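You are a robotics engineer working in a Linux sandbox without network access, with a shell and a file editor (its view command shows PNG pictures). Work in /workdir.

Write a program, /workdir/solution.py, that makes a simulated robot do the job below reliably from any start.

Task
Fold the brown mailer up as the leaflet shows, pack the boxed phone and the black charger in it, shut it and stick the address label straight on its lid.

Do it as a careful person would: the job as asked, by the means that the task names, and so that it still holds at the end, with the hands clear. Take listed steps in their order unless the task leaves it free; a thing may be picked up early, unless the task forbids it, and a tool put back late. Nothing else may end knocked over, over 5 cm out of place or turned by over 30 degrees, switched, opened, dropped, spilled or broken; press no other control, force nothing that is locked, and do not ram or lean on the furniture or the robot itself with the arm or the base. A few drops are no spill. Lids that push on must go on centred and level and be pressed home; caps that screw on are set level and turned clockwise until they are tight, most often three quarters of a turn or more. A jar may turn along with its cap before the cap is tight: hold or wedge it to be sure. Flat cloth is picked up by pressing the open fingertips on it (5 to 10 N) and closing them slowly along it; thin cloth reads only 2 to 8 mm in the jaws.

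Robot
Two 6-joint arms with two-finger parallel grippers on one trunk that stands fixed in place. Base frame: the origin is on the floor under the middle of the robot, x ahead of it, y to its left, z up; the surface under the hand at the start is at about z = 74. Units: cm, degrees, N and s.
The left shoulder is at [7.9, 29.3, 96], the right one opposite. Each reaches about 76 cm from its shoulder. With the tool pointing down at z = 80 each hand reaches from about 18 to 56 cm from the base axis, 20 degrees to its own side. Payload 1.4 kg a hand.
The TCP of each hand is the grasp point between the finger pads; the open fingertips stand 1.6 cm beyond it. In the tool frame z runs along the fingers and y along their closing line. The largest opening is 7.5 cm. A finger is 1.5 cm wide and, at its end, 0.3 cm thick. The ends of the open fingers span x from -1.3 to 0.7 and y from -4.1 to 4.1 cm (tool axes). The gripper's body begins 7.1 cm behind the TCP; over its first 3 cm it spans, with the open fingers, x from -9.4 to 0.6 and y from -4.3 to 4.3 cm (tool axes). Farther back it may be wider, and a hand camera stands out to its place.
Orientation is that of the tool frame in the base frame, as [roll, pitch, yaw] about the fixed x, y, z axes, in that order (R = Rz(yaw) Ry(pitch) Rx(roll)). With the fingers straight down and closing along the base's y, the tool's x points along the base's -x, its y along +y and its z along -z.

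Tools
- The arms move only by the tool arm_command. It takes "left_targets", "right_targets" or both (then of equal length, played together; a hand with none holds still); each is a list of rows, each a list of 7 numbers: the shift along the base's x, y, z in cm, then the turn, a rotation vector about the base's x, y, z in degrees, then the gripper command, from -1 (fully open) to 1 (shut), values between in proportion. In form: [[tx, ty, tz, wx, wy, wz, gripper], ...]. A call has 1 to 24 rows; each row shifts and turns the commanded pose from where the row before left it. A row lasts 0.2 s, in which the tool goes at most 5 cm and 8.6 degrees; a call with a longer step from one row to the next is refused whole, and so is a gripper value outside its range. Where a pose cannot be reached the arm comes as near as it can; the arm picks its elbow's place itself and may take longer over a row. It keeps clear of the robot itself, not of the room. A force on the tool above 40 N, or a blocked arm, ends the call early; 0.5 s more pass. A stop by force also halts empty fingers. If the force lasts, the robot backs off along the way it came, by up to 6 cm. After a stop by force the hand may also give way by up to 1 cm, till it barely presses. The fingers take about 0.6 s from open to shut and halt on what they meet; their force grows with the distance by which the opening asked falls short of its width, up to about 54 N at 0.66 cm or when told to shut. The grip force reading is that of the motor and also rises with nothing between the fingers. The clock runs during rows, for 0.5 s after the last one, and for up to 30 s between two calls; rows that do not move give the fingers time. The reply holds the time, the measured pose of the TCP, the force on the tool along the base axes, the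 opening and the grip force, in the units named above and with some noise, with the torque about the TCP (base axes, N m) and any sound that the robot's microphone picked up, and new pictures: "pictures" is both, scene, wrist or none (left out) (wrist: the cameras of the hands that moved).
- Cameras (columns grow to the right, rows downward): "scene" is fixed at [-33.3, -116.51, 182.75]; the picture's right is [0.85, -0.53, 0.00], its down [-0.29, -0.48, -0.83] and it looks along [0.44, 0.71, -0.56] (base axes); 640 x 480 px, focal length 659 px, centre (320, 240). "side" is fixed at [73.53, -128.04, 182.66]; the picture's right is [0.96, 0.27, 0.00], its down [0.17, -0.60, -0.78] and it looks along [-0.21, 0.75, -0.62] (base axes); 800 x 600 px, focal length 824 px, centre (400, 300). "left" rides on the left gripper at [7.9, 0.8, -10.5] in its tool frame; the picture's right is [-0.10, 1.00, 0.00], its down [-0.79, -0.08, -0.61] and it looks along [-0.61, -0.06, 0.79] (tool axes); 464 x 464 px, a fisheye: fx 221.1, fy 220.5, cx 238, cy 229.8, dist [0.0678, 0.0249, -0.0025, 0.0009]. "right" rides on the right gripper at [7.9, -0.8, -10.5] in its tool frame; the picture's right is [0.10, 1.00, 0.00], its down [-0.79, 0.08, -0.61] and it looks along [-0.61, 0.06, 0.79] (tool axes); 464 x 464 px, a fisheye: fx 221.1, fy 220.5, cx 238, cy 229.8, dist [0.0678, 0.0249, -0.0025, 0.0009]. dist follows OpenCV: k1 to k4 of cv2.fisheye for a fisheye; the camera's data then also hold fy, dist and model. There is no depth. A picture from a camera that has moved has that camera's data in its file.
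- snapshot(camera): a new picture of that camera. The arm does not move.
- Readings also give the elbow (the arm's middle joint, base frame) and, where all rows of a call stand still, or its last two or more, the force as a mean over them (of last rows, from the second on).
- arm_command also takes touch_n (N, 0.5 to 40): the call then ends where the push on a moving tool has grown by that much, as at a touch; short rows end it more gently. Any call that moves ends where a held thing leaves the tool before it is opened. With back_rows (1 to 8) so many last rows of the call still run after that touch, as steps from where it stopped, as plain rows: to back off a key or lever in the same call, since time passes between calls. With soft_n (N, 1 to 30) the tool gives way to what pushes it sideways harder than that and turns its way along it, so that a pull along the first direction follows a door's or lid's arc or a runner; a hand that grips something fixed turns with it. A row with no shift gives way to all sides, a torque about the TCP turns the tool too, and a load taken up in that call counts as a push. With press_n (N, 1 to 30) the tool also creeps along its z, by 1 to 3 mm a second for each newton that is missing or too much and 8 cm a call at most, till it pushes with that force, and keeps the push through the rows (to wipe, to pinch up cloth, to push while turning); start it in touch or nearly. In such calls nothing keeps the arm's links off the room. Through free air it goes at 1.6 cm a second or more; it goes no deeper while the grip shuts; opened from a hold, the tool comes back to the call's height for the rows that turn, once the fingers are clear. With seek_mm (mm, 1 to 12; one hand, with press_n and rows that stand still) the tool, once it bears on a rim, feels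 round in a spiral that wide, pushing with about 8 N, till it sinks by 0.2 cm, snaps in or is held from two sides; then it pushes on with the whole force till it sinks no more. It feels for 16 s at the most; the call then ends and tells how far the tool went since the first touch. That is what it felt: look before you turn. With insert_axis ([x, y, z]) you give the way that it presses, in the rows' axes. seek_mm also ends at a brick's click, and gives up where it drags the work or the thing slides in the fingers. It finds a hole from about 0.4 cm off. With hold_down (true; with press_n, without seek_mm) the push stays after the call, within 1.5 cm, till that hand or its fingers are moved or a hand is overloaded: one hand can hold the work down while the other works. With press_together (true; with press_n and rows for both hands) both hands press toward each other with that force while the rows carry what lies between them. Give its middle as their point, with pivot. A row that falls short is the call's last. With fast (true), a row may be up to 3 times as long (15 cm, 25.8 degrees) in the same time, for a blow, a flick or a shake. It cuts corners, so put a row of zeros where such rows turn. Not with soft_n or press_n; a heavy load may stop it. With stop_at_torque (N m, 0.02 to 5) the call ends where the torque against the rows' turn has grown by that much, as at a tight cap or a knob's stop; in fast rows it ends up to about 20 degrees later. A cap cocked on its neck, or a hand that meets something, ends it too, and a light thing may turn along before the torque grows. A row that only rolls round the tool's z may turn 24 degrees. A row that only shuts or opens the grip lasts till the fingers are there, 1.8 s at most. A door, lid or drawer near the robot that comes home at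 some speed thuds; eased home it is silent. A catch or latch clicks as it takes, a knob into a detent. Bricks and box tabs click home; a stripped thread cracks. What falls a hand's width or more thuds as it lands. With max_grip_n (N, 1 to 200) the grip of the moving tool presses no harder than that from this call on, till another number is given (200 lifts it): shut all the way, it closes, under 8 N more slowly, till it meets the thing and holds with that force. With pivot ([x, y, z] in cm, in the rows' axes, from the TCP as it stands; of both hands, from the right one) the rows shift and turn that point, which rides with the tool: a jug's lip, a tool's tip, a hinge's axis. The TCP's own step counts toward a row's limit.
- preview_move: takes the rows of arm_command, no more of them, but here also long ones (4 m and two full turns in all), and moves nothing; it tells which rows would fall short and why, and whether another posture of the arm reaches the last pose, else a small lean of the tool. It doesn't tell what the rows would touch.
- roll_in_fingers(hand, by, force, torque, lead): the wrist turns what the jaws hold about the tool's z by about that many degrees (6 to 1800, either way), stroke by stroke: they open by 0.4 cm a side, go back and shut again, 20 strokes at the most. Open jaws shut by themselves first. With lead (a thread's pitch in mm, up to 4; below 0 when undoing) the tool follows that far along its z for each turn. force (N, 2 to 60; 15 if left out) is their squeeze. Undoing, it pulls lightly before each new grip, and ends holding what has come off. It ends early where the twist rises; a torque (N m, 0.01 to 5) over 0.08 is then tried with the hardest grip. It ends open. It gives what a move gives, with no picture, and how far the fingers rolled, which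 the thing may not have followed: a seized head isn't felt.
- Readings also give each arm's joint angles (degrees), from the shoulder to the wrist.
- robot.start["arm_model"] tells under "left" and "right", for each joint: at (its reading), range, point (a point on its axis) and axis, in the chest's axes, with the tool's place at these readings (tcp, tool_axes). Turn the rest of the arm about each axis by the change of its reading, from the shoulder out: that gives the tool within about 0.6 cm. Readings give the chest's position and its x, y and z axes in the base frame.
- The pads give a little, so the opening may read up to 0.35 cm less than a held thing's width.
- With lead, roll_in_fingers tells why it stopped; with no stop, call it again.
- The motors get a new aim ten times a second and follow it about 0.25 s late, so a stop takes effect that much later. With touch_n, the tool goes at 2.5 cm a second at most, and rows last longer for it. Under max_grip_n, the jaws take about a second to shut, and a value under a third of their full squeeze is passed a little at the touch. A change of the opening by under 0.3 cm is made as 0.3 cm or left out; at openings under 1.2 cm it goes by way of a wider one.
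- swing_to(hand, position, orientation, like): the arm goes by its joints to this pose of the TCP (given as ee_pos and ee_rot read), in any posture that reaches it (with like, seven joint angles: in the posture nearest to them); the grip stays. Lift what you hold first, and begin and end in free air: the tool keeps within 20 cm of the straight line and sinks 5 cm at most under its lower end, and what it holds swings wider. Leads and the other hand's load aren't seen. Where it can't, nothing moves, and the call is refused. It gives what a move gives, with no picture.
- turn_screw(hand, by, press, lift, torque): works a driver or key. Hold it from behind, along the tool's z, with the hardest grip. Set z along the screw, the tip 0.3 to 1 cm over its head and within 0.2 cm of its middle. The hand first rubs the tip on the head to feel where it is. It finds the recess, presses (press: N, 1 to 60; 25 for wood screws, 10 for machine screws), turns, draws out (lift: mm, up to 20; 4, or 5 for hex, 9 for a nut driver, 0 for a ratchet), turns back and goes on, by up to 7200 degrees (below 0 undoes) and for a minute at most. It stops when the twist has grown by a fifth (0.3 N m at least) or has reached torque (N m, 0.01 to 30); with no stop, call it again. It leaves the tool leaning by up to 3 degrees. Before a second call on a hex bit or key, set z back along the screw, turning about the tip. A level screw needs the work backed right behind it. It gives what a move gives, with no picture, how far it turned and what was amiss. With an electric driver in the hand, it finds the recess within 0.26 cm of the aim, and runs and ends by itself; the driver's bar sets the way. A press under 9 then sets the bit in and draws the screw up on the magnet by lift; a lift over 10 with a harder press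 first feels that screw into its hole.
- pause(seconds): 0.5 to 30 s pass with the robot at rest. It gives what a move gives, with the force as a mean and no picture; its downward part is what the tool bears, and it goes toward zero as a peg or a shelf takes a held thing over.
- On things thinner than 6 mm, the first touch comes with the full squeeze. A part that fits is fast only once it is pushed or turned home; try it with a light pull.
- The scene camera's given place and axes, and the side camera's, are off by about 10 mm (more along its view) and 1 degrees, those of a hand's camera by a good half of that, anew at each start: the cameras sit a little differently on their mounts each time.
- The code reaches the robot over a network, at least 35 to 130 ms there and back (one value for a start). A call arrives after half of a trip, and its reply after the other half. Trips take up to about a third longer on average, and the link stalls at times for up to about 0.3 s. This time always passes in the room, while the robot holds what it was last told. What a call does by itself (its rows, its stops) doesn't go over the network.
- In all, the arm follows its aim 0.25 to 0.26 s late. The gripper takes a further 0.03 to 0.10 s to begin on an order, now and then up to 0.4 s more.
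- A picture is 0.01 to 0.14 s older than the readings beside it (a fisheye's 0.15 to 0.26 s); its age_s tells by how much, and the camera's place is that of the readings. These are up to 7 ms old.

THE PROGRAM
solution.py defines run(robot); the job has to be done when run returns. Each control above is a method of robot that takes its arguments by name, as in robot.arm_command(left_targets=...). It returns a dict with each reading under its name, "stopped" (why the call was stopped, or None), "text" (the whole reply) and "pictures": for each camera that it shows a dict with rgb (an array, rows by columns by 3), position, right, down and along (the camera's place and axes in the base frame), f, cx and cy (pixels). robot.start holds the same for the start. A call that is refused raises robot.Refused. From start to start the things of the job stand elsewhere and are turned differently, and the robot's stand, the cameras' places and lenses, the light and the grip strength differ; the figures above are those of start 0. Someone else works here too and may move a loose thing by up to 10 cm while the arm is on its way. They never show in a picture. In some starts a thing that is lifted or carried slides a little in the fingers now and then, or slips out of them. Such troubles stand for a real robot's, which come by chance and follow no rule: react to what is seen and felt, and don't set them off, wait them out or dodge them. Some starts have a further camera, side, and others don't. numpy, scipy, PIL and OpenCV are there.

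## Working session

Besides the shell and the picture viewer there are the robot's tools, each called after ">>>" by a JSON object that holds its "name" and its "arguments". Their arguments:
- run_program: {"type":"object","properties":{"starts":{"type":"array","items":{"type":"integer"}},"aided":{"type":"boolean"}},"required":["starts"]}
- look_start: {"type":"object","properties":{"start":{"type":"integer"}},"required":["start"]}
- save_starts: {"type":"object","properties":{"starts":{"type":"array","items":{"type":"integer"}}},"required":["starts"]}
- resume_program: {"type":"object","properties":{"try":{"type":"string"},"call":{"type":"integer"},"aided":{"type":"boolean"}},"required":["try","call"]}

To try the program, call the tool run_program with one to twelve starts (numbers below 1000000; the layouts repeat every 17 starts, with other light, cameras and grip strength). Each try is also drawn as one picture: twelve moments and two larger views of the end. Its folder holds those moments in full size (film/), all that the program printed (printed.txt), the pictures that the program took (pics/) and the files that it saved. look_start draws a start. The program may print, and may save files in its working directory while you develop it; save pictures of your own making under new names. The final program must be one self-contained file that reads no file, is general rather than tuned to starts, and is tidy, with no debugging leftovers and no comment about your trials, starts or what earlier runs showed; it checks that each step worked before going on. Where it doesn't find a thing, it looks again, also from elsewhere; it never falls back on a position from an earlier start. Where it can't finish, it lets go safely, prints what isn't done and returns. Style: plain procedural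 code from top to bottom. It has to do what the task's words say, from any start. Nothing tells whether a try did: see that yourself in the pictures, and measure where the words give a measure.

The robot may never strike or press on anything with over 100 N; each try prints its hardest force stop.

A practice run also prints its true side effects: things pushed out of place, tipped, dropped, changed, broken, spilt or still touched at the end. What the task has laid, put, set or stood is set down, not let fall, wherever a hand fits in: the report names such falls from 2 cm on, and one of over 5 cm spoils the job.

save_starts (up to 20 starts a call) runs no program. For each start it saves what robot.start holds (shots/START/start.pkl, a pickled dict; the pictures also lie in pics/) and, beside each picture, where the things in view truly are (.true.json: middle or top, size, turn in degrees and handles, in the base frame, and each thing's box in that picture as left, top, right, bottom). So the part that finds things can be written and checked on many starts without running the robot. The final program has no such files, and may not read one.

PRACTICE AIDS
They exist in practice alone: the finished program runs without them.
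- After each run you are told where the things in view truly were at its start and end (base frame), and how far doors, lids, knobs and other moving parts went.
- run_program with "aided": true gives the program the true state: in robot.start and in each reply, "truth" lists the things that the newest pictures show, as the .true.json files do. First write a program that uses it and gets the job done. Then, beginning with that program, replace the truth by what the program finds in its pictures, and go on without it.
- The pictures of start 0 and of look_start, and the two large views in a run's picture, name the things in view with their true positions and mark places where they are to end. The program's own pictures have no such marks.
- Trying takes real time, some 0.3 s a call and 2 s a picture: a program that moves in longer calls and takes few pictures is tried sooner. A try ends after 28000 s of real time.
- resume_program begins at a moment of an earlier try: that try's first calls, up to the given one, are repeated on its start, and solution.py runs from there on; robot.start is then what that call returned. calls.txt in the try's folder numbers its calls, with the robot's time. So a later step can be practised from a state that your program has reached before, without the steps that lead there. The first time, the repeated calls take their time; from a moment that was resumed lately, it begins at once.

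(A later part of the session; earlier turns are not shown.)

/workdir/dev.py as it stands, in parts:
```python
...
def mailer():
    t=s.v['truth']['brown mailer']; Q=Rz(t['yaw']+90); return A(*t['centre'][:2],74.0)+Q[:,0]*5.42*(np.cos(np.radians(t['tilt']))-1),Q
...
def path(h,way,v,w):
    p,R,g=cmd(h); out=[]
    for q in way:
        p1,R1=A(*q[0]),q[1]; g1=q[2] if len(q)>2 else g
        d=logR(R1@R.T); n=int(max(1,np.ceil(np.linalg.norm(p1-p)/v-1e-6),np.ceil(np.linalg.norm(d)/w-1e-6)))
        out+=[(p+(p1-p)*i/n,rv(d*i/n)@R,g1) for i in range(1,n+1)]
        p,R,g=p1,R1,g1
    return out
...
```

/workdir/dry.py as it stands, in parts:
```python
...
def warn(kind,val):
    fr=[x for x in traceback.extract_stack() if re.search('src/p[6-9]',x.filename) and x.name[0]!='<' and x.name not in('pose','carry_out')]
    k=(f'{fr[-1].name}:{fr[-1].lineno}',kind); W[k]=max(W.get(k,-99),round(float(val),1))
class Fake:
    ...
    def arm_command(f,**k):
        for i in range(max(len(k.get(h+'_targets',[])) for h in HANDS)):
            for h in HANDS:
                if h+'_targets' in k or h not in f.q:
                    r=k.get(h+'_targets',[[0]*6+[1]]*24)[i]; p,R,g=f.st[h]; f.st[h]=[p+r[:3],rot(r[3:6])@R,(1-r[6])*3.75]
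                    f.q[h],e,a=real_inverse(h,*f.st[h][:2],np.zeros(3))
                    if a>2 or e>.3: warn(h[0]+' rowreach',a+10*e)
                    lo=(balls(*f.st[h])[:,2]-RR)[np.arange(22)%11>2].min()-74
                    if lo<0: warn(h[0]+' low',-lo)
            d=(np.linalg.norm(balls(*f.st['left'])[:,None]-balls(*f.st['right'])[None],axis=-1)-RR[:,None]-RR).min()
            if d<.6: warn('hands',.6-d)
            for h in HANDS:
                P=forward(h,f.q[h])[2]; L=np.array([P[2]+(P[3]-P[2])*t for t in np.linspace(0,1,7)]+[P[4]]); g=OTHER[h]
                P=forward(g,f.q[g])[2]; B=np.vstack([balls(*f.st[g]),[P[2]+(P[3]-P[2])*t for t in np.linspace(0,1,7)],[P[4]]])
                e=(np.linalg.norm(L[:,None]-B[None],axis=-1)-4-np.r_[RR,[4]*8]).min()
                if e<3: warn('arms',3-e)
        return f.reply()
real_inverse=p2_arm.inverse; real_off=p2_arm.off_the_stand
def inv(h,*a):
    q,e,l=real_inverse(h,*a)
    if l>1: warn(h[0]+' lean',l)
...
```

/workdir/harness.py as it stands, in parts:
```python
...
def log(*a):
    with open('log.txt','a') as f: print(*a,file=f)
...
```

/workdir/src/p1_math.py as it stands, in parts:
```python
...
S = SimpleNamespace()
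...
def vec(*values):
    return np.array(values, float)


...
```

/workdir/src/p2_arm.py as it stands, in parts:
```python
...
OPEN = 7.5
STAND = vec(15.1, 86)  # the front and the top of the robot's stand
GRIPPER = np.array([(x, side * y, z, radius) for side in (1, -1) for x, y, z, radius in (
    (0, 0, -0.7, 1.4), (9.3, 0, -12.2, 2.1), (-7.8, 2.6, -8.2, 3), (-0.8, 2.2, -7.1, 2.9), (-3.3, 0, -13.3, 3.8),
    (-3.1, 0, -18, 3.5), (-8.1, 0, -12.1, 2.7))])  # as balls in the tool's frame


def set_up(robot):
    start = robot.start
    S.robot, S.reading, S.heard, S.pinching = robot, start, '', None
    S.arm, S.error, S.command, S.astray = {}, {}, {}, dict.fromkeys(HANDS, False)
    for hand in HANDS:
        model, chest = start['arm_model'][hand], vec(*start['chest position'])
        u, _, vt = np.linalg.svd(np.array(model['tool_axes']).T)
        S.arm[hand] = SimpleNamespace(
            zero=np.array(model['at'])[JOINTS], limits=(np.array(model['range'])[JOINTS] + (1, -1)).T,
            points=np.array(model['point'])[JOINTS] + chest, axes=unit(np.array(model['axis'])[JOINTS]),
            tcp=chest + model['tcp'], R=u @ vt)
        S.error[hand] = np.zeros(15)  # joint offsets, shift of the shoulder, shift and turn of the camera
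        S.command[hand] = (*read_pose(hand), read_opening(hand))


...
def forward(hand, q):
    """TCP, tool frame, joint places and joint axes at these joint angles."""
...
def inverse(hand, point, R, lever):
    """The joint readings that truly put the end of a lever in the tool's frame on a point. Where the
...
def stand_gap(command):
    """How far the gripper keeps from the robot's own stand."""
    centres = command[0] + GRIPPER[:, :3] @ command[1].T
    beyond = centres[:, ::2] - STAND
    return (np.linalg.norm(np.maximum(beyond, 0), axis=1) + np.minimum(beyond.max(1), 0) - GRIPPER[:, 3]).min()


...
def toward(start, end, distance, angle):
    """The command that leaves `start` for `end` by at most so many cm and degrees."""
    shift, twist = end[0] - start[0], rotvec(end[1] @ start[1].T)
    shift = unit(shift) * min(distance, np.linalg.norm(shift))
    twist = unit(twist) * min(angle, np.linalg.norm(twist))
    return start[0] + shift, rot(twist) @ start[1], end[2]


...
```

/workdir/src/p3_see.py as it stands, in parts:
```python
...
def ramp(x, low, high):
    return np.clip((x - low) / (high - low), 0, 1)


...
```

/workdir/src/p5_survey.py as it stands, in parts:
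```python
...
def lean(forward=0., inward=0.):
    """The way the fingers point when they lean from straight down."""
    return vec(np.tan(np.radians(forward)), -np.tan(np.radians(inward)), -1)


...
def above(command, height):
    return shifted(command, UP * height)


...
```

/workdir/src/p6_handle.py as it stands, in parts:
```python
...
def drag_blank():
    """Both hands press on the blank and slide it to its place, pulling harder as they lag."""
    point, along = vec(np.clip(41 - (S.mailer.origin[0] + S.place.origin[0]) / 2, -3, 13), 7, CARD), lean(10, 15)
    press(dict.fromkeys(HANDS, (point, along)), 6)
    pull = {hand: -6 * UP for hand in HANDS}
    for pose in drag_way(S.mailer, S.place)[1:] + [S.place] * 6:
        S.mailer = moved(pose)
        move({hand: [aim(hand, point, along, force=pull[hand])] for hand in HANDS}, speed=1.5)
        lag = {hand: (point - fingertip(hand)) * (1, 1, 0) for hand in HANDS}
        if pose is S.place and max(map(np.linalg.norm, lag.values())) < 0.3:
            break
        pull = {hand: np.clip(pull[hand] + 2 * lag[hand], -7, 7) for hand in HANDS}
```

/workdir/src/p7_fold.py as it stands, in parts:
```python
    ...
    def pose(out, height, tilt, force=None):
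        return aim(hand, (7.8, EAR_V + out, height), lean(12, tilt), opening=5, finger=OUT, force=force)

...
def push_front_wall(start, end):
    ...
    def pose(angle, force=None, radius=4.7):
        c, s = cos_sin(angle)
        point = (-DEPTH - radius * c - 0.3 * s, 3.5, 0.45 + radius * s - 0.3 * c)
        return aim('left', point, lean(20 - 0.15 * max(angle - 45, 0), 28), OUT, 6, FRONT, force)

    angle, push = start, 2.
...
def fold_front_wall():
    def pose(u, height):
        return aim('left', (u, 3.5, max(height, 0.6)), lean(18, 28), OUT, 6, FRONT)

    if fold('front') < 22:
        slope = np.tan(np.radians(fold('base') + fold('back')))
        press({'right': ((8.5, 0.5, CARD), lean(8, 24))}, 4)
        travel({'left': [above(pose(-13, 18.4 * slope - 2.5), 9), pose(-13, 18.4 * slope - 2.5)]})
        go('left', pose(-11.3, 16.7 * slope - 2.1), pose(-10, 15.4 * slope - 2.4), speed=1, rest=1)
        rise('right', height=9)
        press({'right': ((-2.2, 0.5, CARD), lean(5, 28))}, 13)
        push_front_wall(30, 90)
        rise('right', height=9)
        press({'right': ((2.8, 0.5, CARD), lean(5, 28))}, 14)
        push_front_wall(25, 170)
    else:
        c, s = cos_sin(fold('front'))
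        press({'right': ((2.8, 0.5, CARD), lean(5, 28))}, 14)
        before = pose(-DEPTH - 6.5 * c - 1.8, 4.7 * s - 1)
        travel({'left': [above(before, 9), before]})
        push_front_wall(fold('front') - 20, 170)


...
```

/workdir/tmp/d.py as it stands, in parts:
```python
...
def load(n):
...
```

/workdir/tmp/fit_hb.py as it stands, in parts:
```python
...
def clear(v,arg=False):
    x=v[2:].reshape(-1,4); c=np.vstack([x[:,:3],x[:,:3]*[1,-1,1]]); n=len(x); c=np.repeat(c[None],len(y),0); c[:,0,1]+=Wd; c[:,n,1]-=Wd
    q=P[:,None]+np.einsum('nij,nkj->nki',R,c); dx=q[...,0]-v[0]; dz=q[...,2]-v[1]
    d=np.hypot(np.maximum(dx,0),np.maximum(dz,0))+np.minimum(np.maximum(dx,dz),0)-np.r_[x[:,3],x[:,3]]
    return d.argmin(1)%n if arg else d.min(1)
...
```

```bash
cd /workdir; cat > tmp/b1.py <<'E'
import sys,pickle; sys.path[:0]=['/workdir']
from harness import *
out,S.arm=pickle.load(open('runs/086_start34/prev.pkl','rb')); S.error={h:np.zeros(15) for h in HANDS}
from collections import Counter
C=Counter(); B=[]
for way,t in out:
    m=re.search(r'\(row (\d+): ([^;]*); short by ([\d.]+) cm and ([\d.]+)',t)
    if not m: C['ok']+=1; continue
    k=int(m[1]); C[m[2]]+=1
    if k>1 and 'body' in m[2]:
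        c=toward(way[k-1],way[k-2],float(m[3]),0); q,e,l=inverse('left',c[0],c[1],np.zeros(3)); P=forward('left',q)[2]
        B.append((c,q,P,stand_gap(c),float(m[3])))
print(C)
for c,q,P,g,s in sorted(B,key=lambda b:b[0][0][1]):
    if g>1: print('tcp',c[0].round(0),'z',c[1][:,2].round(1),'x',c[1][:,0].round(1),'w',c[2],'gap %.1f'%g,s,'q',q.round(0),'el',P[2].round(0),'j4',P[3].round(0))
print(np.round([b[3] for b in B if b[3]<=1],1))
pickle.dump(B,open('tmp/B.pkl','wb'))
print(S.arm['left'].points,S.arm['left'].limits)
E
python tmp/b1.py
```

```text
Counter({"the arm would meet the robot's body": 135, 'ok': 49, 'joint 6 at its end (1 is at the shoulder)': 19, 'joint 4 at its end (1 is at the shoulder)': 6, 'joint 3 at its end (1 is at the shoulder)': 3})
tcp [ 25. -10.  82.] z [ 0.5  0.1 -0.8] x [-0.1  1.   0.1] w 0 gap 1.1 0.3 q [ 77.  57.  64.  61. 123. -10.] el [ 11.   7. 111.] j4 [ 17. -17. 103.]
tcp [26. -9. 85.] z [ 0.6 -0.5 -0.6] x [ 0.3  0.9 -0.4] w 0 gap 2.2 0.9 q [ 76.  23. 124. -11. 116. -36.] el [  9.  18. 120.] j4 [ 13.   0. 103.]
tcp [21. -7. 86.] z [ 0.4 -0.2 -0.9] x [ 0.1  1.  -0.2] w 0 gap 3.1 1.3 q [ 79.  29.  99.  37. 113. -17.] el [  9.  16. 119.] j4 [ 13.  -7. 109.]
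tcp [23. -7. 79.] z [ 0.  -0.2 -1. ] x [ 0.   1.  -0.2] w 0 gap 2.5 1.0 q [ 66.  37.  99.  30.  86. -23.] el [ 13.  13. 117.] j4 [ 22.  -6. 103.]
tcp [20. -6. 89.] z [ 0.3 -0.5 -0.8] x [ 0.2  0.9 -0.4] w 0 gap 4.0 0.6 q [ 76.  10. 121.  18. 100. -22.] el [  8.  24. 122.] j4 [ 13.   2. 111.]
tcp [ 12.  -4. 100.] z [ 0.7 -0.1 -0.7] x [ 0.1  1.  -0.1] w 6 gap 13.2 0.7 q [ 98.  23.  81.  76. 132.   6.] el [  4.  18. 120.] j4 [  1.  -7. 120.]
tcp [13. -4. 98.] z [ 0.5 -0.5 -0.7] x [-0.9 -0.3 -0.4] w 6 gap 11.4 0.4 q [ 83. -13. 124.  34. 116.  84.] el [  6.  34. 122.] j4 [  8.   9. 118.]
tcp [14. -3. 96.] z [ 0.6 -0.1 -0.8] x [0.5 0.8 0.3] w 6 gap 8.8 1.1 q [ 97.  18.  99.  62. 126. -33.] el [  5.  20. 121.] j4 [  2.  -5. 115.]
tcp [14. -2. 96.] z [ 0.6  0.  -0.8] x [-0.8  0.  -0.6] w 6 gap 9.6 0.9 q [ 87.  12.  96.  72. 124.  86.] el [  6.  23. 122.] j4 [  8.  -2. 120.]
tcp [13. -2. 91.] z [ 0.7 -0.  -0.7] x [ 0.  1. -0.] w 0 gap 3.7 0.3 q [ 98.  26. 101.  59. 135.  10.] el [  4.  17. 120.] j4 [  1.  -6. 110.]
tcp [24. -1. 82.] z [ 0.4 -0.1 -0.9] x [-0.6  0.7 -0.3] w 6 gap 1.7 1.2 q [ 69.  26. 112.  29. 112.  18.] el [ 11.  17. 120.] j4 [ 19.  -2. 106.]
tcp [19. -1. 88.] z [ 0.6  0.2 -0.8] x [-0.5  0.8 -0.2] w 6 gap 3.4 0.7 q [ 82.  32.  93.  63. 130.  34.] el [  8.  14. 118.] j4 [ 11.  -9. 109.]
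tcp [23. -1. 84.] z [ 0.3 -0.1 -1. ] x [ 0.   1.  -0.1] w 0 gap 2.5 1.2 q [ 70.  22. 113.  31. 102. -23.] el [ 10.  19. 120.] j4 [ 17.  -2. 107.]
tcp [22. -1. 81.] z [ 0.1 -0.1 -1. ] x [-0.7  0.7 -0.2] w 0 gap 2.4 0.9 q [ 62.  28. 109.  34.  92.  17.] el [ 13.  17. 119.] j4 [ 22.  -1. 106.]
tcp [13. -1. 97.] z [ 0.5 -0.7 -0.5] x [ 0.8  0.6 -0.1] w 6 gap 9.7 1.1 q [101. -20. 146.   4. 126. -56.] el [  7.  37. 121.] j4 [  3.  14. 111.]
tcp [15.  0. 93.] z [ 0.7  0.  -0.7] x [0.4 0.8 0.4] w 0 gap 5.3 1.2 q [ 97.  22. 105.  61. 132. -26.] el [  5.  18. 120.] j4 [  2.  -5. 111.]
tcp [17.  2. 87.] z [-0.1 -0.3 -1. ] x [-1.   0.   0.1] w 6 gap 1.4 1.2 q [ 55.   8. 124.  37.  78.  56.] el [  9.  25. 122.] j4 [ 22.   7. 110.]
tcp [12.  3. 92.] z [ 0.5 -0.  -0.8] x [ 0.  1. -0.] w 6 gap 5.4 0.9 q [ 95.  11. 112.  58. 123.   5.] el [  5.  23. 122.] j4 [  3.  -1. 114.]
tcp [21.  3. 87.] z [ 0.7 -0.  -0.7] x [-0.4  0.8 -0.4] w 6 gap 2.7 1.0 q [ 80.  11. 124.  32. 132.  21.] el [  7.  23. 122.] j4 [ 11.   2. 109.]
tcp [21.  4. 88.] z [ 0.1 -0.8 -0.6] x [ 0.9  0.3 -0.3] w 6 gap 2.7 1.2 q [ 57. -20. 167. -18.  69. -81.] el [  2.  36. 121.] j4 [ 12.  20. 104.]
tcp [29.  4. 83.] z [ 0.3 -0.7 -0.7] x [ 0.8  0.6 -0.2] w 0 gap 1.4 0.4 q [ 50.   7. 157. -30.  79. -86.] el [  9.  26. 122.] j4 [ 17.  16. 100.]
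tcp [29.  4. 80.] z [ 0.5  0.2 -0.9] x [0.5 0.7 0.5] w 6 gap 1.0 0.7 q [ 68.  34. 115.  31. 121. -63.] el [ 12.  14. 118.] j4 [ 19.  -2. 100.]
tcp [14.  5. 89.] z [ 0.5  0.2 -0.8] x [0.5 0.7 0.5] w 0 gap 2.6 1.2 q [ 96.  21. 113.  61. 121. -30.] el [  5.  19. 121.] j4 [  3.  -3. 108.]
tcp [14.  5. 91.] z [ 0.5 -0.1 -0.8] x [0.6 0.8 0.3] w 6 gap 3.9 1.3 q [ 98.   5. 126.  48. 124. -33.] el [  5.  26. 122.] j4 [  2.   4. 111.]
tcp [23.  6. 84.] z [-0.1 -0.3 -0.9] x [ 0.7  0.7 -0.2] w 0 gap 3.8 0.6 q [ 57.   5. 135.  27.  78. -78.] el [  8.  27. 122.] j4 [ 19.   9. 108.]
tcp [29.  6. 87.] z [ 0.6 -0.2 -0.8] x [0.6 0.8 0.2] w 0 gap 1.9 0.3 q [ 68.   4. 141.   6. 119. -69.] el [  7.  26. 122.] j4 [ 15.   9. 105.]
tcp [15.  6. 93.] z [ 0.6  0.1 -0.8] x [0.5 0.8 0.4] w 0 gap 5.9 1.1 q [ 95.  10. 117.  62. 124. -31.] el [  5.  23. 122.] j4 [  3.   0. 112.]
tcp [24.  7. 83.] z [ 0.3 -0.5 -0.8] x [ 0.2  0.9 -0.4] w 6 gap 2.2 0.4 q [ 57.  -3. 153.  -5.  91. -38.] el [  6.  30. 122.] j4 [ 16.  15. 104.]
tcp [19.  7. 86.] z [ 0.4 -0.5 -0.7] x [-0.9 -0.3 -0.4] w 0 gap 1.7 1.2 q [ 53. -27. 165.  -1.  92.  61.] el [ -0.  38. 119.] j4 [ 12.  21. 105.]
tcp [23.  8. 85.] z [ 0.3  0.1 -0.9] x [-0.   1.   0.1] w 6 gap 2.5 1.2 q [ 67.  14. 125.  38. 109. -23.] el [  9.  22. 122.] j4 [ 17.   3. 107.]
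tcp [17.  9. 83.] z [-0.2 -0.1 -1. ] x [-1.   0.   0.2] w 6 gap 1.1 1.2 q [ 48.  14. 128.  41.  81.  47.] el [ 12.  24. 122.] j4 [ 25.   9. 106.]
tcp [27. 10. 82.] z [ 0.  -0.7 -0.7] x [ 0.8  0.4 -0.4] w 6 gap 2.5 0.5 q [  32.   -2.  158.   -4.   56. -102.] el [  7.  29. 122.] j4 [ 20.  21. 103.]
tcp [24. 10. 82.] z [ 0.3 -0.2 -0.9] x [ 0.1  1.  -0.2] w 0 gap 2.4 0.6 q [ 59.   5. 142.  14. 100. -35.] el [  8.  26. 122.] j4 [ 18.  11. 105.]
tcp [20. 10. 89.] z [ 0.5 -0.1 -0.9] x [ 0.   1.  -0.1] w 6 gap 3.9 0.9 q [ 76.  -6. 137.  35. 116. -18.] el [  6.  31. 122.] j4 [ 11.   9. 111.]
tcp [29. 11. 87.] z [ 0.6 -0.4 -0.7] x [0.6 0.8 0.1] w 0 gap 1.7 1.2 q [ 55. -11. 165. -21. 105. -83.] el [  4.  32. 122.] j4 [ 13.  19. 102.]
tcp [22. 11. 87.] z [ 0.6  0.1 -0.7] x [-0.1  1.   0.1] w 6 gap 2.1 1.1 q [ 77.   8. 133.  38. 131. -10.] el [  7.  24. 122.] j4 [ 12.   5. 107.]
tcp [24. 12. 82.] z [ 0.2 -0.5 -0.9] x [ 0.1  0.9 -0.5] w 6 gap 2.5 1.0 q [ 46.  -9. 157.   3.  80. -45.] el [  4.  32. 122.] j4 [ 17.  18. 105.]
tcp [17. 13. 87.] z [-0.1 -0.  -1. ] x [-1.   0.   0.1] w 0 gap 1.5 1.3 q [ 46.  -1. 132.  51.  87.  46.] el [  7.  29. 122.] j4 [ 23.  13. 111.]
tcp [27. 13. 85.] z [ 0.4 -0.5 -0.8] x [ 0.7  0.7 -0.1] w 6 gap 2.0 1.0 q [ 43. -21. 165.  -2.  83. -91.] el [  1.  35. 121.] j4 [ 15.  22. 104.]
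tcp [17. 13. 88.] z [ 0.5 -0.4 -0.7] x [-0.9 -0.3 -0.4] w 0 gap 1.6 0.9 q [ 51. -53. 166.  26.  97.  57.] el [ -6.  45. 112.] j4 [ 10.  25. 108.]
tcp [22. 14. 83.] z [-0.1 -0.4 -0.9] x [ 0.  -0.9  0.4] w 6 gap 2.5 1.6 q [ 18.  -5. 153.  30.  69. 109.] el [  6.  30. 122.] j4 [ 23.  25. 105.]
tcp [13. 15. 92.] z [ 0.2 -0.5 -0.8] x [ 0.1  0.8 -0.5] w 0 gap 5.2 1.2 q [ 70. -52. 151.  46.  89. -24.] el [ -0.  48. 112.] j4 [  8.  24. 114.]
tcp [21. 15. 87.] z [-0.  -0.7 -0.7] x [-0.   0.7 -0.7] w 6 gap 4.3 0.9 q [ 26. -26. 154.  30.  53. -57.] el [ -3.  34. 120.] j4 [ 18.  24. 109.]
tcp [21. 15. 81.] z [ 0.1 -0.1 -1. ] x [-0.7  0.7 -0.1] w 0 gap 2.3 0.6 q [ 44.   5. 141.  28.  89.  -1.] el [  9.  27. 122.] j4 [ 23.  14. 105.]
tcp [29. 16. 86.] z [ 0.5 -0.5 -0.7] x [0.7 0.7 0. ] w 6 gap 2.0 0.5 q [ 38. -25. 170.  -7.  85. -95.] el [ -1.  36. 120.] j4 [ 14.  24. 103.]
tcp [13. 16. 91.] z [ 0.3  0.  -1. ] x [-0.  1.  0.] w 0 gap 3.9 1.1 q [ 83. -17. 138.  58. 107.  -7.] el [  5.  36. 121.] j4 [  8.  12. 114.]
tcp [13. 16. 92.] z [ 0.2 -0.4 -0.9] x [-1.  -0.1 -0.2] w 0 gap 5.4 0.8 q [ 41. -52. 151.  54.  80.  46.] el [ -8.  42. 112.] j4 [ 11.  26. 114.]
tcp [16. 17. 95.] z [ 0.6 -0.6 -0.6] x [ 0.4  0.8 -0.4] w 0 gap 8.1 0.8 q [ 99. -65. 157.  49. 130. -20.] el [ 10.  52. 107.] j4 [  6.  27. 112.]
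tcp [25. 17. 84.] z [ 0.5 -0.1 -0.8] x [ 0.   1.  -0.1] w 6 gap 2.0 1.3 q [ 59. -11. 156.  13. 115. -37.] el [  4.  33. 122.] j4 [ 14.  16. 105.]
tcp [20. 17. 91.] z [ 0.1 -0.6 -0.8] x [-1.  -0.1 -0.1] w 0 gap 6.0 0.3 q [  8. -28. 149.  43.  55.  17.] el [ -4.  32. 119.] j4 [ 19.  28. 112.]
tcp [12. 17. 91.] z [ 0.3 -0.2 -0.9] x [0.7 0.7 0. ] w 0 gap 4.4 0.5 q [ 97. -40. 150.  58. 109. -40.] el [  8.  45. 116.] j4 [  5.  20. 114.]
tcp [17. 18. 91.] z [ 0.  -0.1 -1. ] x [-0.7  0.7 -0.1] w 6 gap 4.2 0.7 q [ 45. -19. 136.  56.  86.   1.] el [  1.  35. 121.] j4 [ 19.  17. 115.]
tcp [12. 18. 99.] z [ 0.4 -0.5 -0.8] x [ 0.2  0.9 -0.4] w 6 gap 11.7 0.5 q [106. -52. 139.  68. 124.  -0.] el [ 11.  48. 112.] j4 [  5.  25. 120.]
tcp [23. 18. 80.] z [ 0.1 -0.7 -0.7] x [ 0.1  0.7 -0.7] w 0 gap 2.6 0.4 q [ 13.  -8. 164.   5.  49. -73.] el [  4.  30. 122.] j4 [ 19.  27. 102.]
tcp [24. 19. 89.] z [ 0.6 -0.3 -0.7] x [-0.4  0.7 -0.6] w 0 gap 4.6 0.6 q [ 43. -42. 159.  23. 102. -12.] el [ -5.  41. 116.] j4 [ 12.  24. 110.]
tcp [15. 20. 94.] z [ 0.7 -0.4 -0.7] x [0.6 0.8 0.1] w 6 gap 6.8 0.4 q [118. -45. 156.  67. 139. -13.] el [ 14.  45. 115.] j4 [  2.  23. 112.]
tcp [20. 20. 82.] z [-0.1  0.1 -1. ] x [-0.7  0.7  0.2] w 6 gap 3.2 0.5 q [ 39.  12. 132.  47.  92.  -6.] el [ 12.  25. 122.] j4 [ 27.  13. 105.]
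tcp [20. 20. 87.] z [ 0.1  0.1 -1. ] x [-0.7  0.7  0.1] w 0 gap 3.7 0.3 q [ 45.  -4. 134.  53.  98.   0.] el [  6.  30. 122.] j4 [ 22.  14. 111.]
tcp [21. 20. 87.] z [ 0.3  0.2 -0.9] x [-0.1  1.   0.2] w 0 gap 3.6 0.3 q [ 60.  -7. 141.  47. 111. -27.] el [  5.  31. 122.] j4 [ 16.  12. 109.]
tcp [29. 21. 81.] z [ 0.4  0.2 -0.9] x [0.6 0.7 0.4] w 0 gap 1.2 0.4 q [ 49.   9. 151.  13. 116. -86.] el [ 10.  25. 122.] j4 [ 19.  15. 101.]
tcp [19. 21. 91.] z [ 0.1 -0.2 -1. ] x [-0.7  0.7 -0.2] w 0 gap 5.8 0.6 q [ 30. -24. 138.  57.  81. -14.] el [ -2.  34. 120.] j4 [ 20.  22. 116.]
tcp [18. 21. 92.] z [ 0.7 -0.3 -0.7] x [ 0.2  0.9 -0.2] w 0 gap 5.8 0.6 q [ 91. -61. 159.  56. 132. -17.] el [  6.  51. 109.] j4 [  6.  26. 111.]
tcp [25. 22. 84.] z [ 0.4 -0.7 -0.6] x [-0.4 -0.7  0.6] w 6 gap 2.3 1.0 q [-24.   2. 167.   1.  39.  57.] el [  9.  31. 122.] j4 [18. 35. 99.]
tcp [21. 22. 87.] z [ 0.2 -0.2 -1. ] x [-0.  -1.   0.2] w 6 gap 3.9 1.3 q [  3. -37. 159.  46.  79.  93.] el [ -8.  31. 117.] j4 [ 16.  29. 109.]
tcp [19. 22. 92.] z [ 0.2 -0.7 -0.7] x [ 0.2  0.7 -0.7] w 6 gap 6.1 0.9 q [  -8.  -43.  151.   68.   42. -102.] el [-10.  28. 115.] j4 [ 15.  31. 114.]
tcp [20. 23. 97.] z [ 0.2 -0.6 -0.8] x [-1.  -0.1 -0.1] w 0 gap 11.4 0.8 q [-16. -24. 133.  72.  49. -13.] el [ -2.  28. 120.] j4 [ 22.  34. 118.]
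tcp [19. 24. 91.] z [ 0.5 -0.3 -0.8] x [ 0.2  0.9 -0.3] w 0 gap 5.4 0.6 q [ 49. -70. 159.  54. 100. -50.] el [ -9.  47. 105.] j4 [  7.  29. 111.]
tcp [27. 24. 90.] z [ 0.6  0.1 -0.8] x [-0.8  0.1 -0.6] w 6 gap 5.4 0.9 q [ 29. -32. 152.  29. 112.  20.] el [ -5.  36. 118.] j4 [ 17.  24. 112.]
tcp [22. 25. 96.] z [ 0.6  0.1 -0.8] x [-0.5  0.8 -0.3] w 0 gap 11.0 0.9 q [ 51. -41. 141.  57. 121.  -7.] el [ -4.  42. 116.] j4 [ 12.  22. 117.]
tcp [21. 26. 96.] z [ 0.5 -0.5 -0.7] x [-0.3 -0.9  0.4] w 6 gap 7.4 1.1 q [-46. -36. 152.  65.  42.  32.] el [ -3.  20. 117.] j4 [ 14.  38. 112.]
tcp [22. 26. 81.] z [ 0.1  0.2 -1. ] x [-0.7  0.7  0. ] w 0 gap 1.9 1.5 q [ 33.  -0. 150.  30. 105. -12.] el [  8.  29. 122.] j4 [ 22.  19. 104.]
tcp [18. 26. 99.] z [ 0.4 -0.5 -0.8] x [-0.2 -0.8  0.5] w 6 gap 11.2 0.5 q [-51. -33. 140.  86.  51.  26.] el [ -2.  20. 118.] j4 [ 14.  40. 117.]
tcp [18. 26. 93.] z [-0.  -0.1 -1. ] x [-1.  0.  0.] w 0 gap 6.3 0.5 q [  6. -21. 135.  68.  82.   5.] el [ -1.  31. 121.] j4 [ 23.  28. 116.]
tcp [21. 26. 86.] z [ 0.1 -0.5 -0.8] x [ 0.1  0.8 -0.5] w 0 gap 3.6 0.4 q [ -7. -29. 155.  51.  56. -99.] el [ -5.  29. 119.] j4 [ 19.  32. 109.]
tcp [17. 26. 98.] z [ 0.2 -0.3 -0.9] x [ 0.   1.  -0.3] w 6 gap 11.2 0.8 q [ 24. -48. 133.  80.  79. -66.] el [-10.  37. 114.] j4 [ 12.  27. 122.]
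tcp [23. 26. 91.] z [ 0.7 -0.  -0.7] x [-0.4  0.8 -0.4] w 6 gap 7.0 1.4 q [ 39. -53. 158.  39. 114. -22.] el [ -9.  42. 112.] j4 [ 11.  26. 111.]
tcp [23. 27. 84.] z [ 0.2  0.2 -1. ] x [0.7 0.7 0.2] w 0 gap 1.6 0.3 q [ 39. -19. 156.  41. 103. -96.] el [  1.  34. 121.] j4 [ 17.  21. 107.]
tcp [16. 27. 99.] z [ 0.2 -0.3 -0.9] x [ 0.1  0.9 -0.3] w 6 gap 12.2 0.6 q [ 19. -51. 131.  82.  76. -71.] el [-11.  36. 113.] j4 [ 10.  28. 123.]
tcp [21. 28. 87.] z [ 0.4 -0.4 -0.8] x [ 0.2  0.9 -0.3] w 6 gap 3.8 0.4 q [ -0. -61. 163.  53.  68. -90.] el [-15.  30. 109.] j4 [ 10.  30. 110.]
tcp [22. 28. 85.] z [ 0.3  0.1 -0.9] x [-0.   1.   0.1] w 6 gap 2.9 0.5 q [ 36. -30. 159.  37. 105. -55.] el [ -3.  37. 119.] j4 [ 15.  23. 108.]
tcp [24. 28. 82.] z [ 0.3 -0.4 -0.9] x [-0.9 -0.1 -0.3] w 6 gap 1.3 0.4 q [-16. -12. 158.  18.  64.  -8.] el [  3.  29. 122.] j4 [ 21.  34. 105.]
tcp [16. 28. 90.] z [-0.  -0.7 -0.7] x [-0.8  0.4 -0.4] w 6 gap 3.1 1.0 q [-28. -13. 143.  75.  54. -73.] el [  3.  28. 122.] j4 [ 23.  39. 111.]
tcp [17. 29. 96.] z [-0.2  0.1 -1. ] x [-0.  -1.  -0.1] w 0 gap 9.4 1.1 q [ -8. -27. 130.  85.  95.  82.] el [ -4.  29. 119.] j4 [ 21.  32. 120.]
tcp [17. 30. 94.] z [-0.1 -0.2 -1. ] x [-0.   1.  -0.2] w 0 gap 7.7 1.3 q [  6. -29. 134.  81.  78. -84.] el [ -5.  31. 119.] j4 [ 20.  29. 118.]
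tcp [13. 30. 98.] z [ 0.1 -0.2 -1. ] x [-1.  -0.  -0.1] w 0 gap 10.9 0.5 q [-16. -43. 132.  86.  79. -15.] el [ -9.  26. 115.] j4 [ 14.  32. 122.]
tcp [19. 30. 92.] z [ 0.1 -0.1 -1. ] x [ 0.   1.  -0.1] w 0 gap 6.4 1.2 q [ 14. -36. 143.  68.  86. -76.] el [ -7.  33. 117.] j4 [ 17.  27. 116.]
tcp [18. 30. 87.] z [ 0.3 -0.7 -0.7] x [-1.  -0.2 -0.2] w 6 gap 1.9 0.5 q [-47.  -2. 147.  59.  47. -49.] el [  7.  31. 122.] j4 [ 20.  45. 106.]
tcp [22. 31. 91.] z [ 0.4 -0.4 -0.8] x [ 0.2  0.9 -0.4] w 0 gap 7.5 0.8 q [ -22.  -48.  152.   62.   57. -114.] el [-10.  23. 114.] j4 [ 13.  33. 114.]
tcp [17. 31. 97.] z [ 0.1 -0.  -1. ] x [-0. -1.  0.] w 6 gap 10.1 1.3 q [-33. -38. 133.  81.  85.  57.] el [ -6.  22. 117.] j4 [ 15.  36. 120.]
tcp [22. 31. 95.] z [ 0.6 -0.1 -0.8] x [ 0.  1. -0.] w 6 gap 10.3 1.3 q [ 22. -68. 153.  57. 101. -73.] el [-15.  38. 106.] j4 [  7.  29. 114.]
tcp [21. 32. 94.] z [ 0.7  0.2 -0.7] x [-0.1  1.   0.1] w 6 gap 7.9 1.1 q [ 51. -59. 157.  61. 128. -42.] el [ -7.  46. 110.] j4 [  9.  26. 112.]
tcp [25. 32. 84.] z [ 0.5  0.  -0.9] x [-0.  1.  0.] w 6 gap 2.0 1.2 q [ 13. -40. 171.  21.  97. -79.] el [ -9.  33. 116.] j4 [ 13.  28. 105.]
tcp [21. 32. 87.] z [ 0.2 -0.  -1. ] x [-0. -1.  0.] w 0 gap 4.2 1.2 q [-31. -28. 152.  49.  84.  59.] el [ -3.  25. 119.] j4 [ 17.  37. 111.]
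tcp [23. 33. 80.] z [ 0.1  0.  -1. ] x [-0.  1.  0.] w 6 gap 2.1 0.4 q [  7. -12. 160.  25.  91. -83.] el [  2.  30. 122.] j4 [ 20.  28. 104.]
tcp [22. 33. 82.] z [ 0.2  0.2 -0.9] x [-0.7  0.7  0. ] w 0 gap 2.3 0.7 q [ 14. -14. 158.  26. 106. -33.] el [  2.  31. 122.] j4 [ 20.  26. 105.]
tcp [21. 33. 87.] z [ 0.1 -0.1 -1. ] x [ 0.   1.  -0.1] w 0 gap 4.3 1.2 q [ -4. -33. 152.  55.  82. -94.] el [ -6.  29. 118.] j4 [ 18.  31. 111.]
tcp [24. 34. 80.] z [ 0.3 -0.8 -0.6] x [-0.3 -0.6  0.7] w 0 gap 2.4 1.2 q [-52.  41. 130.  47.  47.  12.] el [ 18.  45. 116.] j4 [24. 53. 93.]
tcp [18. 34. 88.] z [ 0.3 -0.6 -0.7] x [-0.7  0.4 -0.6] w 6 gap 2.2 1.2 q [ -54.  -11.  144.   71.   51. -101.] el [  4.  28. 122.] j4 [ 17.  45. 109.]
tcp [19. 35. 98.] z [ 0.7 -0.1 -0.7] x [-0.4  0.8 -0.5] w 6 gap 11.9 0.9 q [-42. -65. 142.  70.  57. -87.] el [-10.  15. 107.] j4 [  7.  30. 119.]
tcp [23. 36. 88.] z [ 0.6 -0.  -0.8] x [ 0.  1. -0.] w 6 gap 3.9 1.3 q [-11. -66. 169.  41.  83. -99.] el [-16.  26. 107.] j4 [  9.  31. 107.]
tcp [22. 36. 91.] z [ 0.5 -0.6 -0.6] x [-0.4 -0.8  0.5] w 6 gap 2.6 0.4 q [-65.  12. 135.  66.  44.  -5.] el [  9.  37. 122.] j4 [ 17.  54. 105.]
tcp [20. 36. 90.] z [ 0.1 -0.  -1. ] x [ 0.  1. -0.] w 0 gap 4.9 0.3 q [ -8. -33. 147.  63.  89. -98.] el [ -6.  28. 118.] j4 [ 18.  32. 114.]
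tcp [16. 36. 91.] z [-0.2  0.1 -1. ] x [-0.7  0.7  0.2] w 0 gap 4.7 1.3 q [ -7. -20. 139.  70.  95. -52.] el [ -1.  29. 121.] j4 [ 23.  32. 114.]
tcp [18. 36. 92.] z [ 0.4 -0.3 -0.8] x [-0.1 -1.   0.3] w 6 gap 5.8 0.5 q [-71. -17. 142.  65.  59.  12.] el [  4.  24. 121.] j4 [ 12.  47. 112.]
tcp [25. 36. 86.] z [ 0.6 -0.1 -0.8] x [ 0.1  1.  -0.1] w 6 gap 2.7 1.2 q [ -23.  -55.  171.   31.   72. -109.] el [-12.  22. 111.] j4 [ 11.  32. 106.]
tcp [25. 38. 80.] z [ 0.5 -0.1 -0.8] x [-0.1 -1.   0.1] w 0 gap 1.3 0.6 q [-53.   2. 159.   6.  61.  38.] el [  8.  32. 122.] j4 [ 16.  43. 101.]
tcp [20. 39. 89.] z [ 0.5 -0.3 -0.8] x [-0.1 -1.   0.2] w 0 gap 4.2 1.2 q [-70. -11. 144.  52.  56.  14.] el [  5.  27. 122.] j4 [ 12.  48. 110.]
[ 0.7 -0.1 -0.3  0.2  0.   0.1  0.8  0.9  0.7  0.1  0.1 -0.3 -0.6 -1.4 -0.7  0.1  0.9  0.7 -0.2  0.3 -0.3 -0.5  0.1 -0.3  0.6  0.9  0.9  1. ]
[[  5.99  29.99  91.88]
 [  7.73  29.01  95.97]
 [ 12.84  26.15 121.71]
 [ 34.77  13.86 119.57]
 [ 38.21  11.93 112.16]
 [ 34.75  13.84 108.64]] [[-147.  -87.    3.  -87.    3. -117.]
 [ 172.  117.  174.   87.  177.  117.]]
```

```bash
cd /workdir; cat > tmp/b2.py <<'E'
import sys,pickle; sys.path[:0]=['/workdir']
from harness import *
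from scipy.optimize import least_squares
out,S.arm=pickle.load(open('runs/086_start34/prev.pkl','rb')); S.error={h:np.zeros(15) for h in HANDS}
B=pickle.load(open('tmp/B.pkl','rb'))
def seg(p,a,b):
    t=np.clip((p-a)@(b-a)/((b-a)@(b-a)),0,1); return np.linalg.norm(p-a-t[:,None]*(b-a),axis=1),t
rows=[]
for c,q,P,g,s in B:
    ce=np.vstack([c[0]+GRIPPER[:,:3]@c[1].T,P[3],P[4]]); r=np.r_[GRIPPER[:,3],3.5,3.5]
    d1,t=seg(ce,P[1],P[2]); d1=d1-r; d2=seg(ce,vec(6,30,80),vec(6,30,94))[0]-r; d3=np.hypot(ce[:,0]+0,ce[:,1])-r
    rows.append((g,d1.min(),d2.min(),d3.min(),d1.argmin()%7 if d1.argmin()<14 else d1.argmin(),t[d1.argmin()],d2.argmin()%7 if d2.argmin()<14 else d2.argmin(),*ce[d3.argmin()],r[d3.argmin()],*c[0],q[2],q[3],q[5]))
rows=np.array(rows); k=rows[:,0]>1.3
print('upper arm gap pct',np.percentile(rows[k,1],[0,10,25,50,75,90]))
print('shoulder gap pct',np.percentile(rows[k,2],[0,10,25,50,75,90]))
a=rows[k]; a=a[np.argsort(a[:,1])]
for x in a[::3]: print(x.round(1)[[0,1,2,3,4,5,7,8,9,14,15,16]])
E
python tmp/b2.py
```

```text
upper arm gap pct [ 2.18  3.64  4.85  7.23 12.5  18.77]
shoulder gap pct [ 3.29  6.38  7.95  9.63 15.83 22.99]
[ 11.7   2.2   8.3  12.5   1.    0.3   4.4  14.8 106.7 138.8  68.3  -0.3]
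[ 10.9   2.9   6.4  28.5   1.    0.5  12.5  28.8 105.  131.7  85.8 -15.1]
[  6.8   3.3   5.5  13.6   1.    0.4   6.6  15.3 100.1 155.9  66.9 -13. ]
[  5.8   3.4   7.2  23.7   1.    0.1  17.5  20.1  98.8 137.7  56.8 -13.5]
[  1.9   3.9   4.5  34.3   1.    0.   18.2  30.7  87.5 146.6  59.1 -48.8]
[  5.4   4.1   6.1  19.6   3.    0.   11.5  19.4  98.2 159.4  53.8 -50.3]
[  7.    4.4   4.9  23.5   1.    0.   16.6  21.3 107.6 157.8  39.4 -21.9]
[  4.2   4.5   8.3  32.9   1.    0.2  12.6  32.7 101.5 144.3  51.9  14.4]
[  7.9   4.7   6.4  21.6   3.    0.   12.8  21.5 106.7 156.7  61.5 -42.2]
[  5.4   5.    6.4  24.6   1.    0.   11.9  23.8  93.5 151.5  29.2  19.6]
[   6.1    5.4    7.5   23.8    3.     0.    13.8   23.   102.3  150.7   67.9 -102.3]
[  5.4   5.9   8.3  18.2   3.    0.   12.   17.3  99.5 151.   54.   46. ]
[  7.4   6.    7.9  24.5   3.    0.   11.5  23.9 107.4 151.6  65.3  32.3]
[  6.4   6.3   8.8  25.1   3.    0.   16.2  22.9 100.4 142.5  67.7 -76.3]
[  4.7   6.5   9.   32.3   3.    0.   21.2  28.2  98.3 138.5  70.5 -51.7]
[  3.2   6.7   9.2  23.3   1.    0.1  20.3  16.5  89.3 132.5  46.5  -5.9]
[  2.    6.9  10.2  20.9  14.    0.1  17.4  15.9  94.6 169.5  -7.4 -95.1]
[  4.2   7.2   8.8  27.7   3.    0.   18.6  23.3  99.2 152.3  49.4  59.3]
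[  2.9   7.8   9.2  22.9   4.    0.   17.1  19.5  91.6 159.4  37.4 -55. ]
[  3.6   7.9   9.1  26.5   4.    0.   17.   24.2  96.5 155.1  50.8 -98.7]
[  1.6   8.4   9.1  21.9   2.    0.   15.7  19.   94.3 156.3  40.9 -96.1]
[  2.    8.8  12.3  18.8  14.    0.2  17.   13.6  90.6 164.6  -1.6 -91.4]
[  3.9   9.1  11.4   9.4   1.    0.1  12.4   3.4 104.3 136.9  35.1 -18.2]
[  2.1   9.8  11.5  28.6   5.    0.   19.8  24.7  88.1 160.2  24.8 -82.7]
[   2.5   11.4   15.2   20.3   14.     0.2   19.1   13.3   89.8  157.6   -4.4 -102.4]
[  2.5  11.8  14.8  17.6  14.    0.2  18.7   8.8  92.  156.5   2.8 -45. ]
[  3.9  13.2  17.9  -1.6   1.    0.3   1.8  -0.5 103.4 126.1  47.8 -32.7]
[  1.5  13.6  16.1  13.5   1.    0.1   8.6  13.   99.8 131.9  51.   45.7]
[  2.4  14.5  15.6  16.3   1.    0.   19.    3.5  89.8 141.9  13.7 -34.6]
[  9.7  15.1  18.4  -0.7  14.    0.4   1.8   1.5  99.7 146.4   4.4 -56. ]
[  8.8  16.5  26.7   0.4   1.    0.7   1.8  -3.5 109.4  98.9  61.8 -33.1]
[  2.5  19.7  22.5  14.    1.    0.2  17.5  -1.6 107.4 112.6  31.4 -22.6]
[  1.4  20.2  23.7   8.   14.    0.7   8.8   4.9  99.3 124.   36.9  55.8]
[  1.7  21.2  22.9  12.1   1.    0.2  12.9   6.   89.8 111.6  29.1  18.2]
[  9.6  21.7  28.7   0.3  14.    1.   -0.9  -2.2 101.3  96.1  71.5  85.9]
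```

```bash
cd /workdir; cat > tmp/b3.py <<'E'
import sys,pickle; sys.path[:0]=['/workdir']
from harness import *
from scipy.optimize import least_squares
out,S.arm=pickle.load(open('runs/086_start34/prev.pkl','rb')); S.error={h:np.zeros(15) for h in HANDS}
B=pickle.load(open('tmp/B.pkl','rb'))
F=[]
for way,t in out:
    if 'every row' in t:
        c=way[-1]; q,e,l=inverse('left',c[0],c[1],np.zeros(3)); F.append((c,q,forward('left',q)[2]))
ALL=[b[:3] for b in B]+F; nb=len(B)
p=np.array([a[0][0] for a in ALL]); R=np.array([a[0][1] for a in ALL]); w=np.array([a[0][2] for a in ALL]); P=np.array([a[2] for a in ALL])
G0=np.array([(0,0,-.7,1.4),(9.3,0,-12.2,2.1),(-7.8,2.6,-8.2,3),(-.8,2.2,-7.1,2.9),(-3.3,0,-13.3,3.8),(-3.1,0,-18,3.5),(-8.1,0,-12.1,2.7),(-3,0,-24,3.5)])
def seg(c,a,b):
    d=(b-a)[:,None]; t=np.clip(((c-a[:,None])*d).sum(-1)/(d*d).sum(-1),0,1); return np.linalg.norm(c-a[:,None]-t[...,None]*d,axis=-1)
def gaps(x):
    G=x[:32].reshape(8,4); G=np.vstack([G,G*[1,-1,1,1]]); X,Z,ru,rs,sz,cx,rc,kw=x[32:40]
    loc=np.repeat(G[None,:,:3],len(p),0); loc[:,0,1]+=kw*w/2; loc[:,8,1]-=kw*w/2
    c=p[:,None]+np.einsum('nij,nkj->nki',R,loc); r=G[:,3]
    b=c[...,::2]-(X,Z); g0=np.linalg.norm(np.maximum(b,0),axis=-1)+np.minimum(b.max(-1),0)-r
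    g1=seg(c,P[:,1],P[:,2])-r-ru
    g2=seg(c,P[:,0]*(1,1,0)+(0,0,80),P[:,0]*(1,1,0)+(0,0,sz))-r-rs
    g3=np.hypot(c[...,0]-cx,c[...,1])-r-rc
    return np.stack([g0,g1,g2,g3],1)
x0=np.r_[G0.ravel(),15.1,86,3.5,5,96,0,3,0.]; sd=np.r_[np.tile([1,1,1,1.],8),2,2,2,3,4,4,2,.5]
def res(x):
    g=gaps(x).reshape(len(p),-1); m=-np.log(np.exp(-g*3).sum(1))/3
    return np.r_[m[:nb]/.4,np.minimum(m[nb:],0)/.4,(x-x0)/sd]
best=None
rng=np.random.default_rng(0)
for k in range(8):
    s=least_squares(res,x0+rng.normal(size=40)*sd*(k>0)*.7,loss='soft_l1')
    if best is None or s.cost<best.cost: best=s
x=best.x; print(best.cost); print(x[:32].reshape(8,4).round(1)); print(x[32:].round(1))
g=gaps(x); m=g.reshape(len(p),-1).min(1); print(np.percentile(m[:nb],[0,5,25,50,75,90,95,100]).round(1),np.sort(m[nb:])[:5].round(1))
from collections import Counter
print(Counter((int(i//16),int(i%8)) for i in g[:nb].reshape(nb,-1).argmin(1)))
for i in np.argsort(-m[:nb])[:6]: print(m[i].round(1),p[i].round(0),R[i][:,2].round(1),R[i][:,0].round(1),ALL[i][1].round(0))
E
python tmp/b3.py
```

```text
51.36889602240069
[[  0.3   4.1  -0.4   1.7]
 [  9.   -0.3 -12.8   1.6]
 [ -7.6   3.3  -7.    4.1]
 [ -0.5   5.1  -6.    2.5]
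 [ -3.4   0.  -13.4   3.5]
 [ -2.8   0.  -17.9   4. ]
 [ -8.    0.  -11.8   2.4]
 [ -4.7  -0.  -23.4   1.8]]
[15.1 86.   3.8  3.8 96.8 -5.7  3.3 -0.1]
[-1.1 -0.4 -0.1  0.1  0.3  0.6  0.6  1.3] [-1.1 -0.1  0.1  0.3  0.4]
Counter({(0, 0): 24, (0, 3): 24, (0, 2): 23, (1, 1): 18, (0, 1): 13, (1, 3): 13, (3, 7): 6, (1, 0): 5, (3, 5): 2, (3, 1): 2, (1, 2): 2, (1, 5): 1, (3, 2): 1, (2, 1): 1})
1.3 [23.  6. 84.] [-0.1 -0.3 -0.9] [ 0.7  0.7 -0.2] [ 57.   5. 135.  27.  78. -78.]
1.2 [27. 24. 90.] [ 0.6  0.1 -0.8] [-0.8  0.1 -0.6] [ 29. -32. 152.  29. 112.  20.]
0.9 [21. -6. 85.] [ 0.5 -0.5 -0.8] [-0.5  0.5 -0.6] [ 73.  13. 128.   2. 107.  22.]
0.7 [20. 17. 91.] [ 0.1 -0.6 -0.8] [-1.  -0.1 -0.1] [  8. -28. 149.  43.  55.  17.]
0.7 [17. 13. 87.] [-0.1 -0.  -1. ] [-1.   0.   0.1] [ 46.  -1. 132.  51.  87.  46.]
0.7 [ 12.  -4. 100.] [ 0.7 -0.1 -0.7] [ 0.1  1.  -0.1] [ 98.  23.  81.  76. 132.   6.]
```

```bash
cd /workdir; python - <<'E'
p='src/p2_arm.py'; s=open(p).read()
i=s.index('GRIPPER ='); j=s.index('\n\n\ndef set_up')
s=s[:i]+'''GRIPPER = np.array([(x, side * y, z, radius) for side in (1, -1) for x, y, z, radius in (
    (0.3, 4.1, -0.4, 1.7), (9.1, 0, -12.5, 1.9), (-7.6, 3.3, -7, 4.1), (-0.5, 5.1, -6, 2.5), (-3.4, 0, -13.4, 3.5),
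    (-2.8, 0, -17.9, 4), (-8, 0, -11.8, 2.4))])  # the balls that the robot keeps off itself, in the tool's frame'''+s[j:]
open(p,'w').write(s)
p='src/p6_handle.py'; s=open(p).read()
s=s.replace('''    point, along = vec(np.clip(41 - (S.mailer.origin[0] + S.place.origin[0]) / 2, -3, 13), 7, CARD), lean(10, 15)
''','''    middle, along = (S.mailer.origin[0] + S.place.origin[0]) / 2, lean(12, 0)
    point = min(vec((0, 13, CARD), (8, 12, CARD), (17.5, 11.3, CARD)), key=lambda point: abs(middle + point[0] - 39))
''')
open(p,'w').write(s)
p='dry.py'; s=open(p).read()
s=s.replace('''                if e<3: warn('arms',3-e)
''','''                if e<3: warn('arms',3-e)
                P=forward(h,f.q[h])[2]; c=f.st[h][0]+GRIPPER[:,:3]@f.st[h][1].T; d=P[2]-P[1]; t=np.clip((c-P[1])@d/(d@d),0,1)
                e=(np.linalg.norm(c-P[1]-t[:,None]*d,axis=1)-GRIPPER[:,3]-3.8).min()
                if e<1.5: warn(h[0]+' upperarm',1.5-e)
''')
open(p,'w').write(s)
E
python dry.py 3 10 32,-2 33,0 35,0 37,0 40,0
```

```text
32,-2 fold_front_wall:108 stand 30.0; fold_front_wall:109 stand 16.0; push_front_wall:98 stand 10.0; push_front_wall:90 stand 2.0; let_go:63 stand 8.0; turn_back_wall:56 stand 2.0; roll_side:215 stand 2.0; roll_side:216 stand 4.0; roll_side:218 stand 4.0; roll_side:219 stand 6.0; roll_side:220 stand 6.0; hold_wall:181 stand 2.0; hold_wall:183 stand 4.0
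33,0 fold_front_wall:108 stand 22.0; fold_front_wall:109 stand 8.0; push_front_wall:98 stand 4.0; let_go:63 stand 6.0; roll_side:216 stand 2.0; hold_wall:183 stand 2.0
35,0 fold_front_wall:108 stand 6.0
37,0 
40,0 
```

```bash
cd /workdir; python - <<'E'
p='src/p7_fold.py'; s=open(p).read()
s=s.replace('''        return aim('left', point, lean(20 - 0.15 * max(angle - 45, 0), 28), OUT, 6, FRONT, force)
''','''        late = ramp(angle, 45, 178)
        return aim('left', point, lean(20 - 20 * late, 28), OUT, OPEN - 1.5 * late, FRONT, force)
''')
s=s.replace('''        return aim('left', (u, 3.5, max(height, 0.6)), lean(18, 28), OUT, 6, FRONT)
''','''        return aim('left', (u, 3.5, max(height, 0.6)), lean(18 + 4 * min(u + 10, 0), 28), OUT, OPEN, FRONT)
''')
s=s.replace("above(pose(-13, 18.4 * slope - 2.5), 9), pose(-13, 18.4 * slope - 2.5)","above(pose(-12.8, 18 * slope - 2.5), 9), pose(-12.8, 18 * slope - 2.5)")
open(p,'w').write(s)
E
python dry.py 6 6 32,-2 33,0 35,0 37,0 40,0 42,0
cat > solution.py <<'E'
import sys; sys.path.insert(0,'/workdir')
import harness
def run(robot): harness.run(robot, until=8, film=(6,7), resume='085_start19')
E
```

```text
32,-2 fold_front_wall:109 stand 10.0; fold_front_wall:110 stand 4.0; push_front_wall:99 stand 6.0
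33,0 fold_front_wall:109 stand 2.0
35,0 
37,0 
40,0 
42,0 
```

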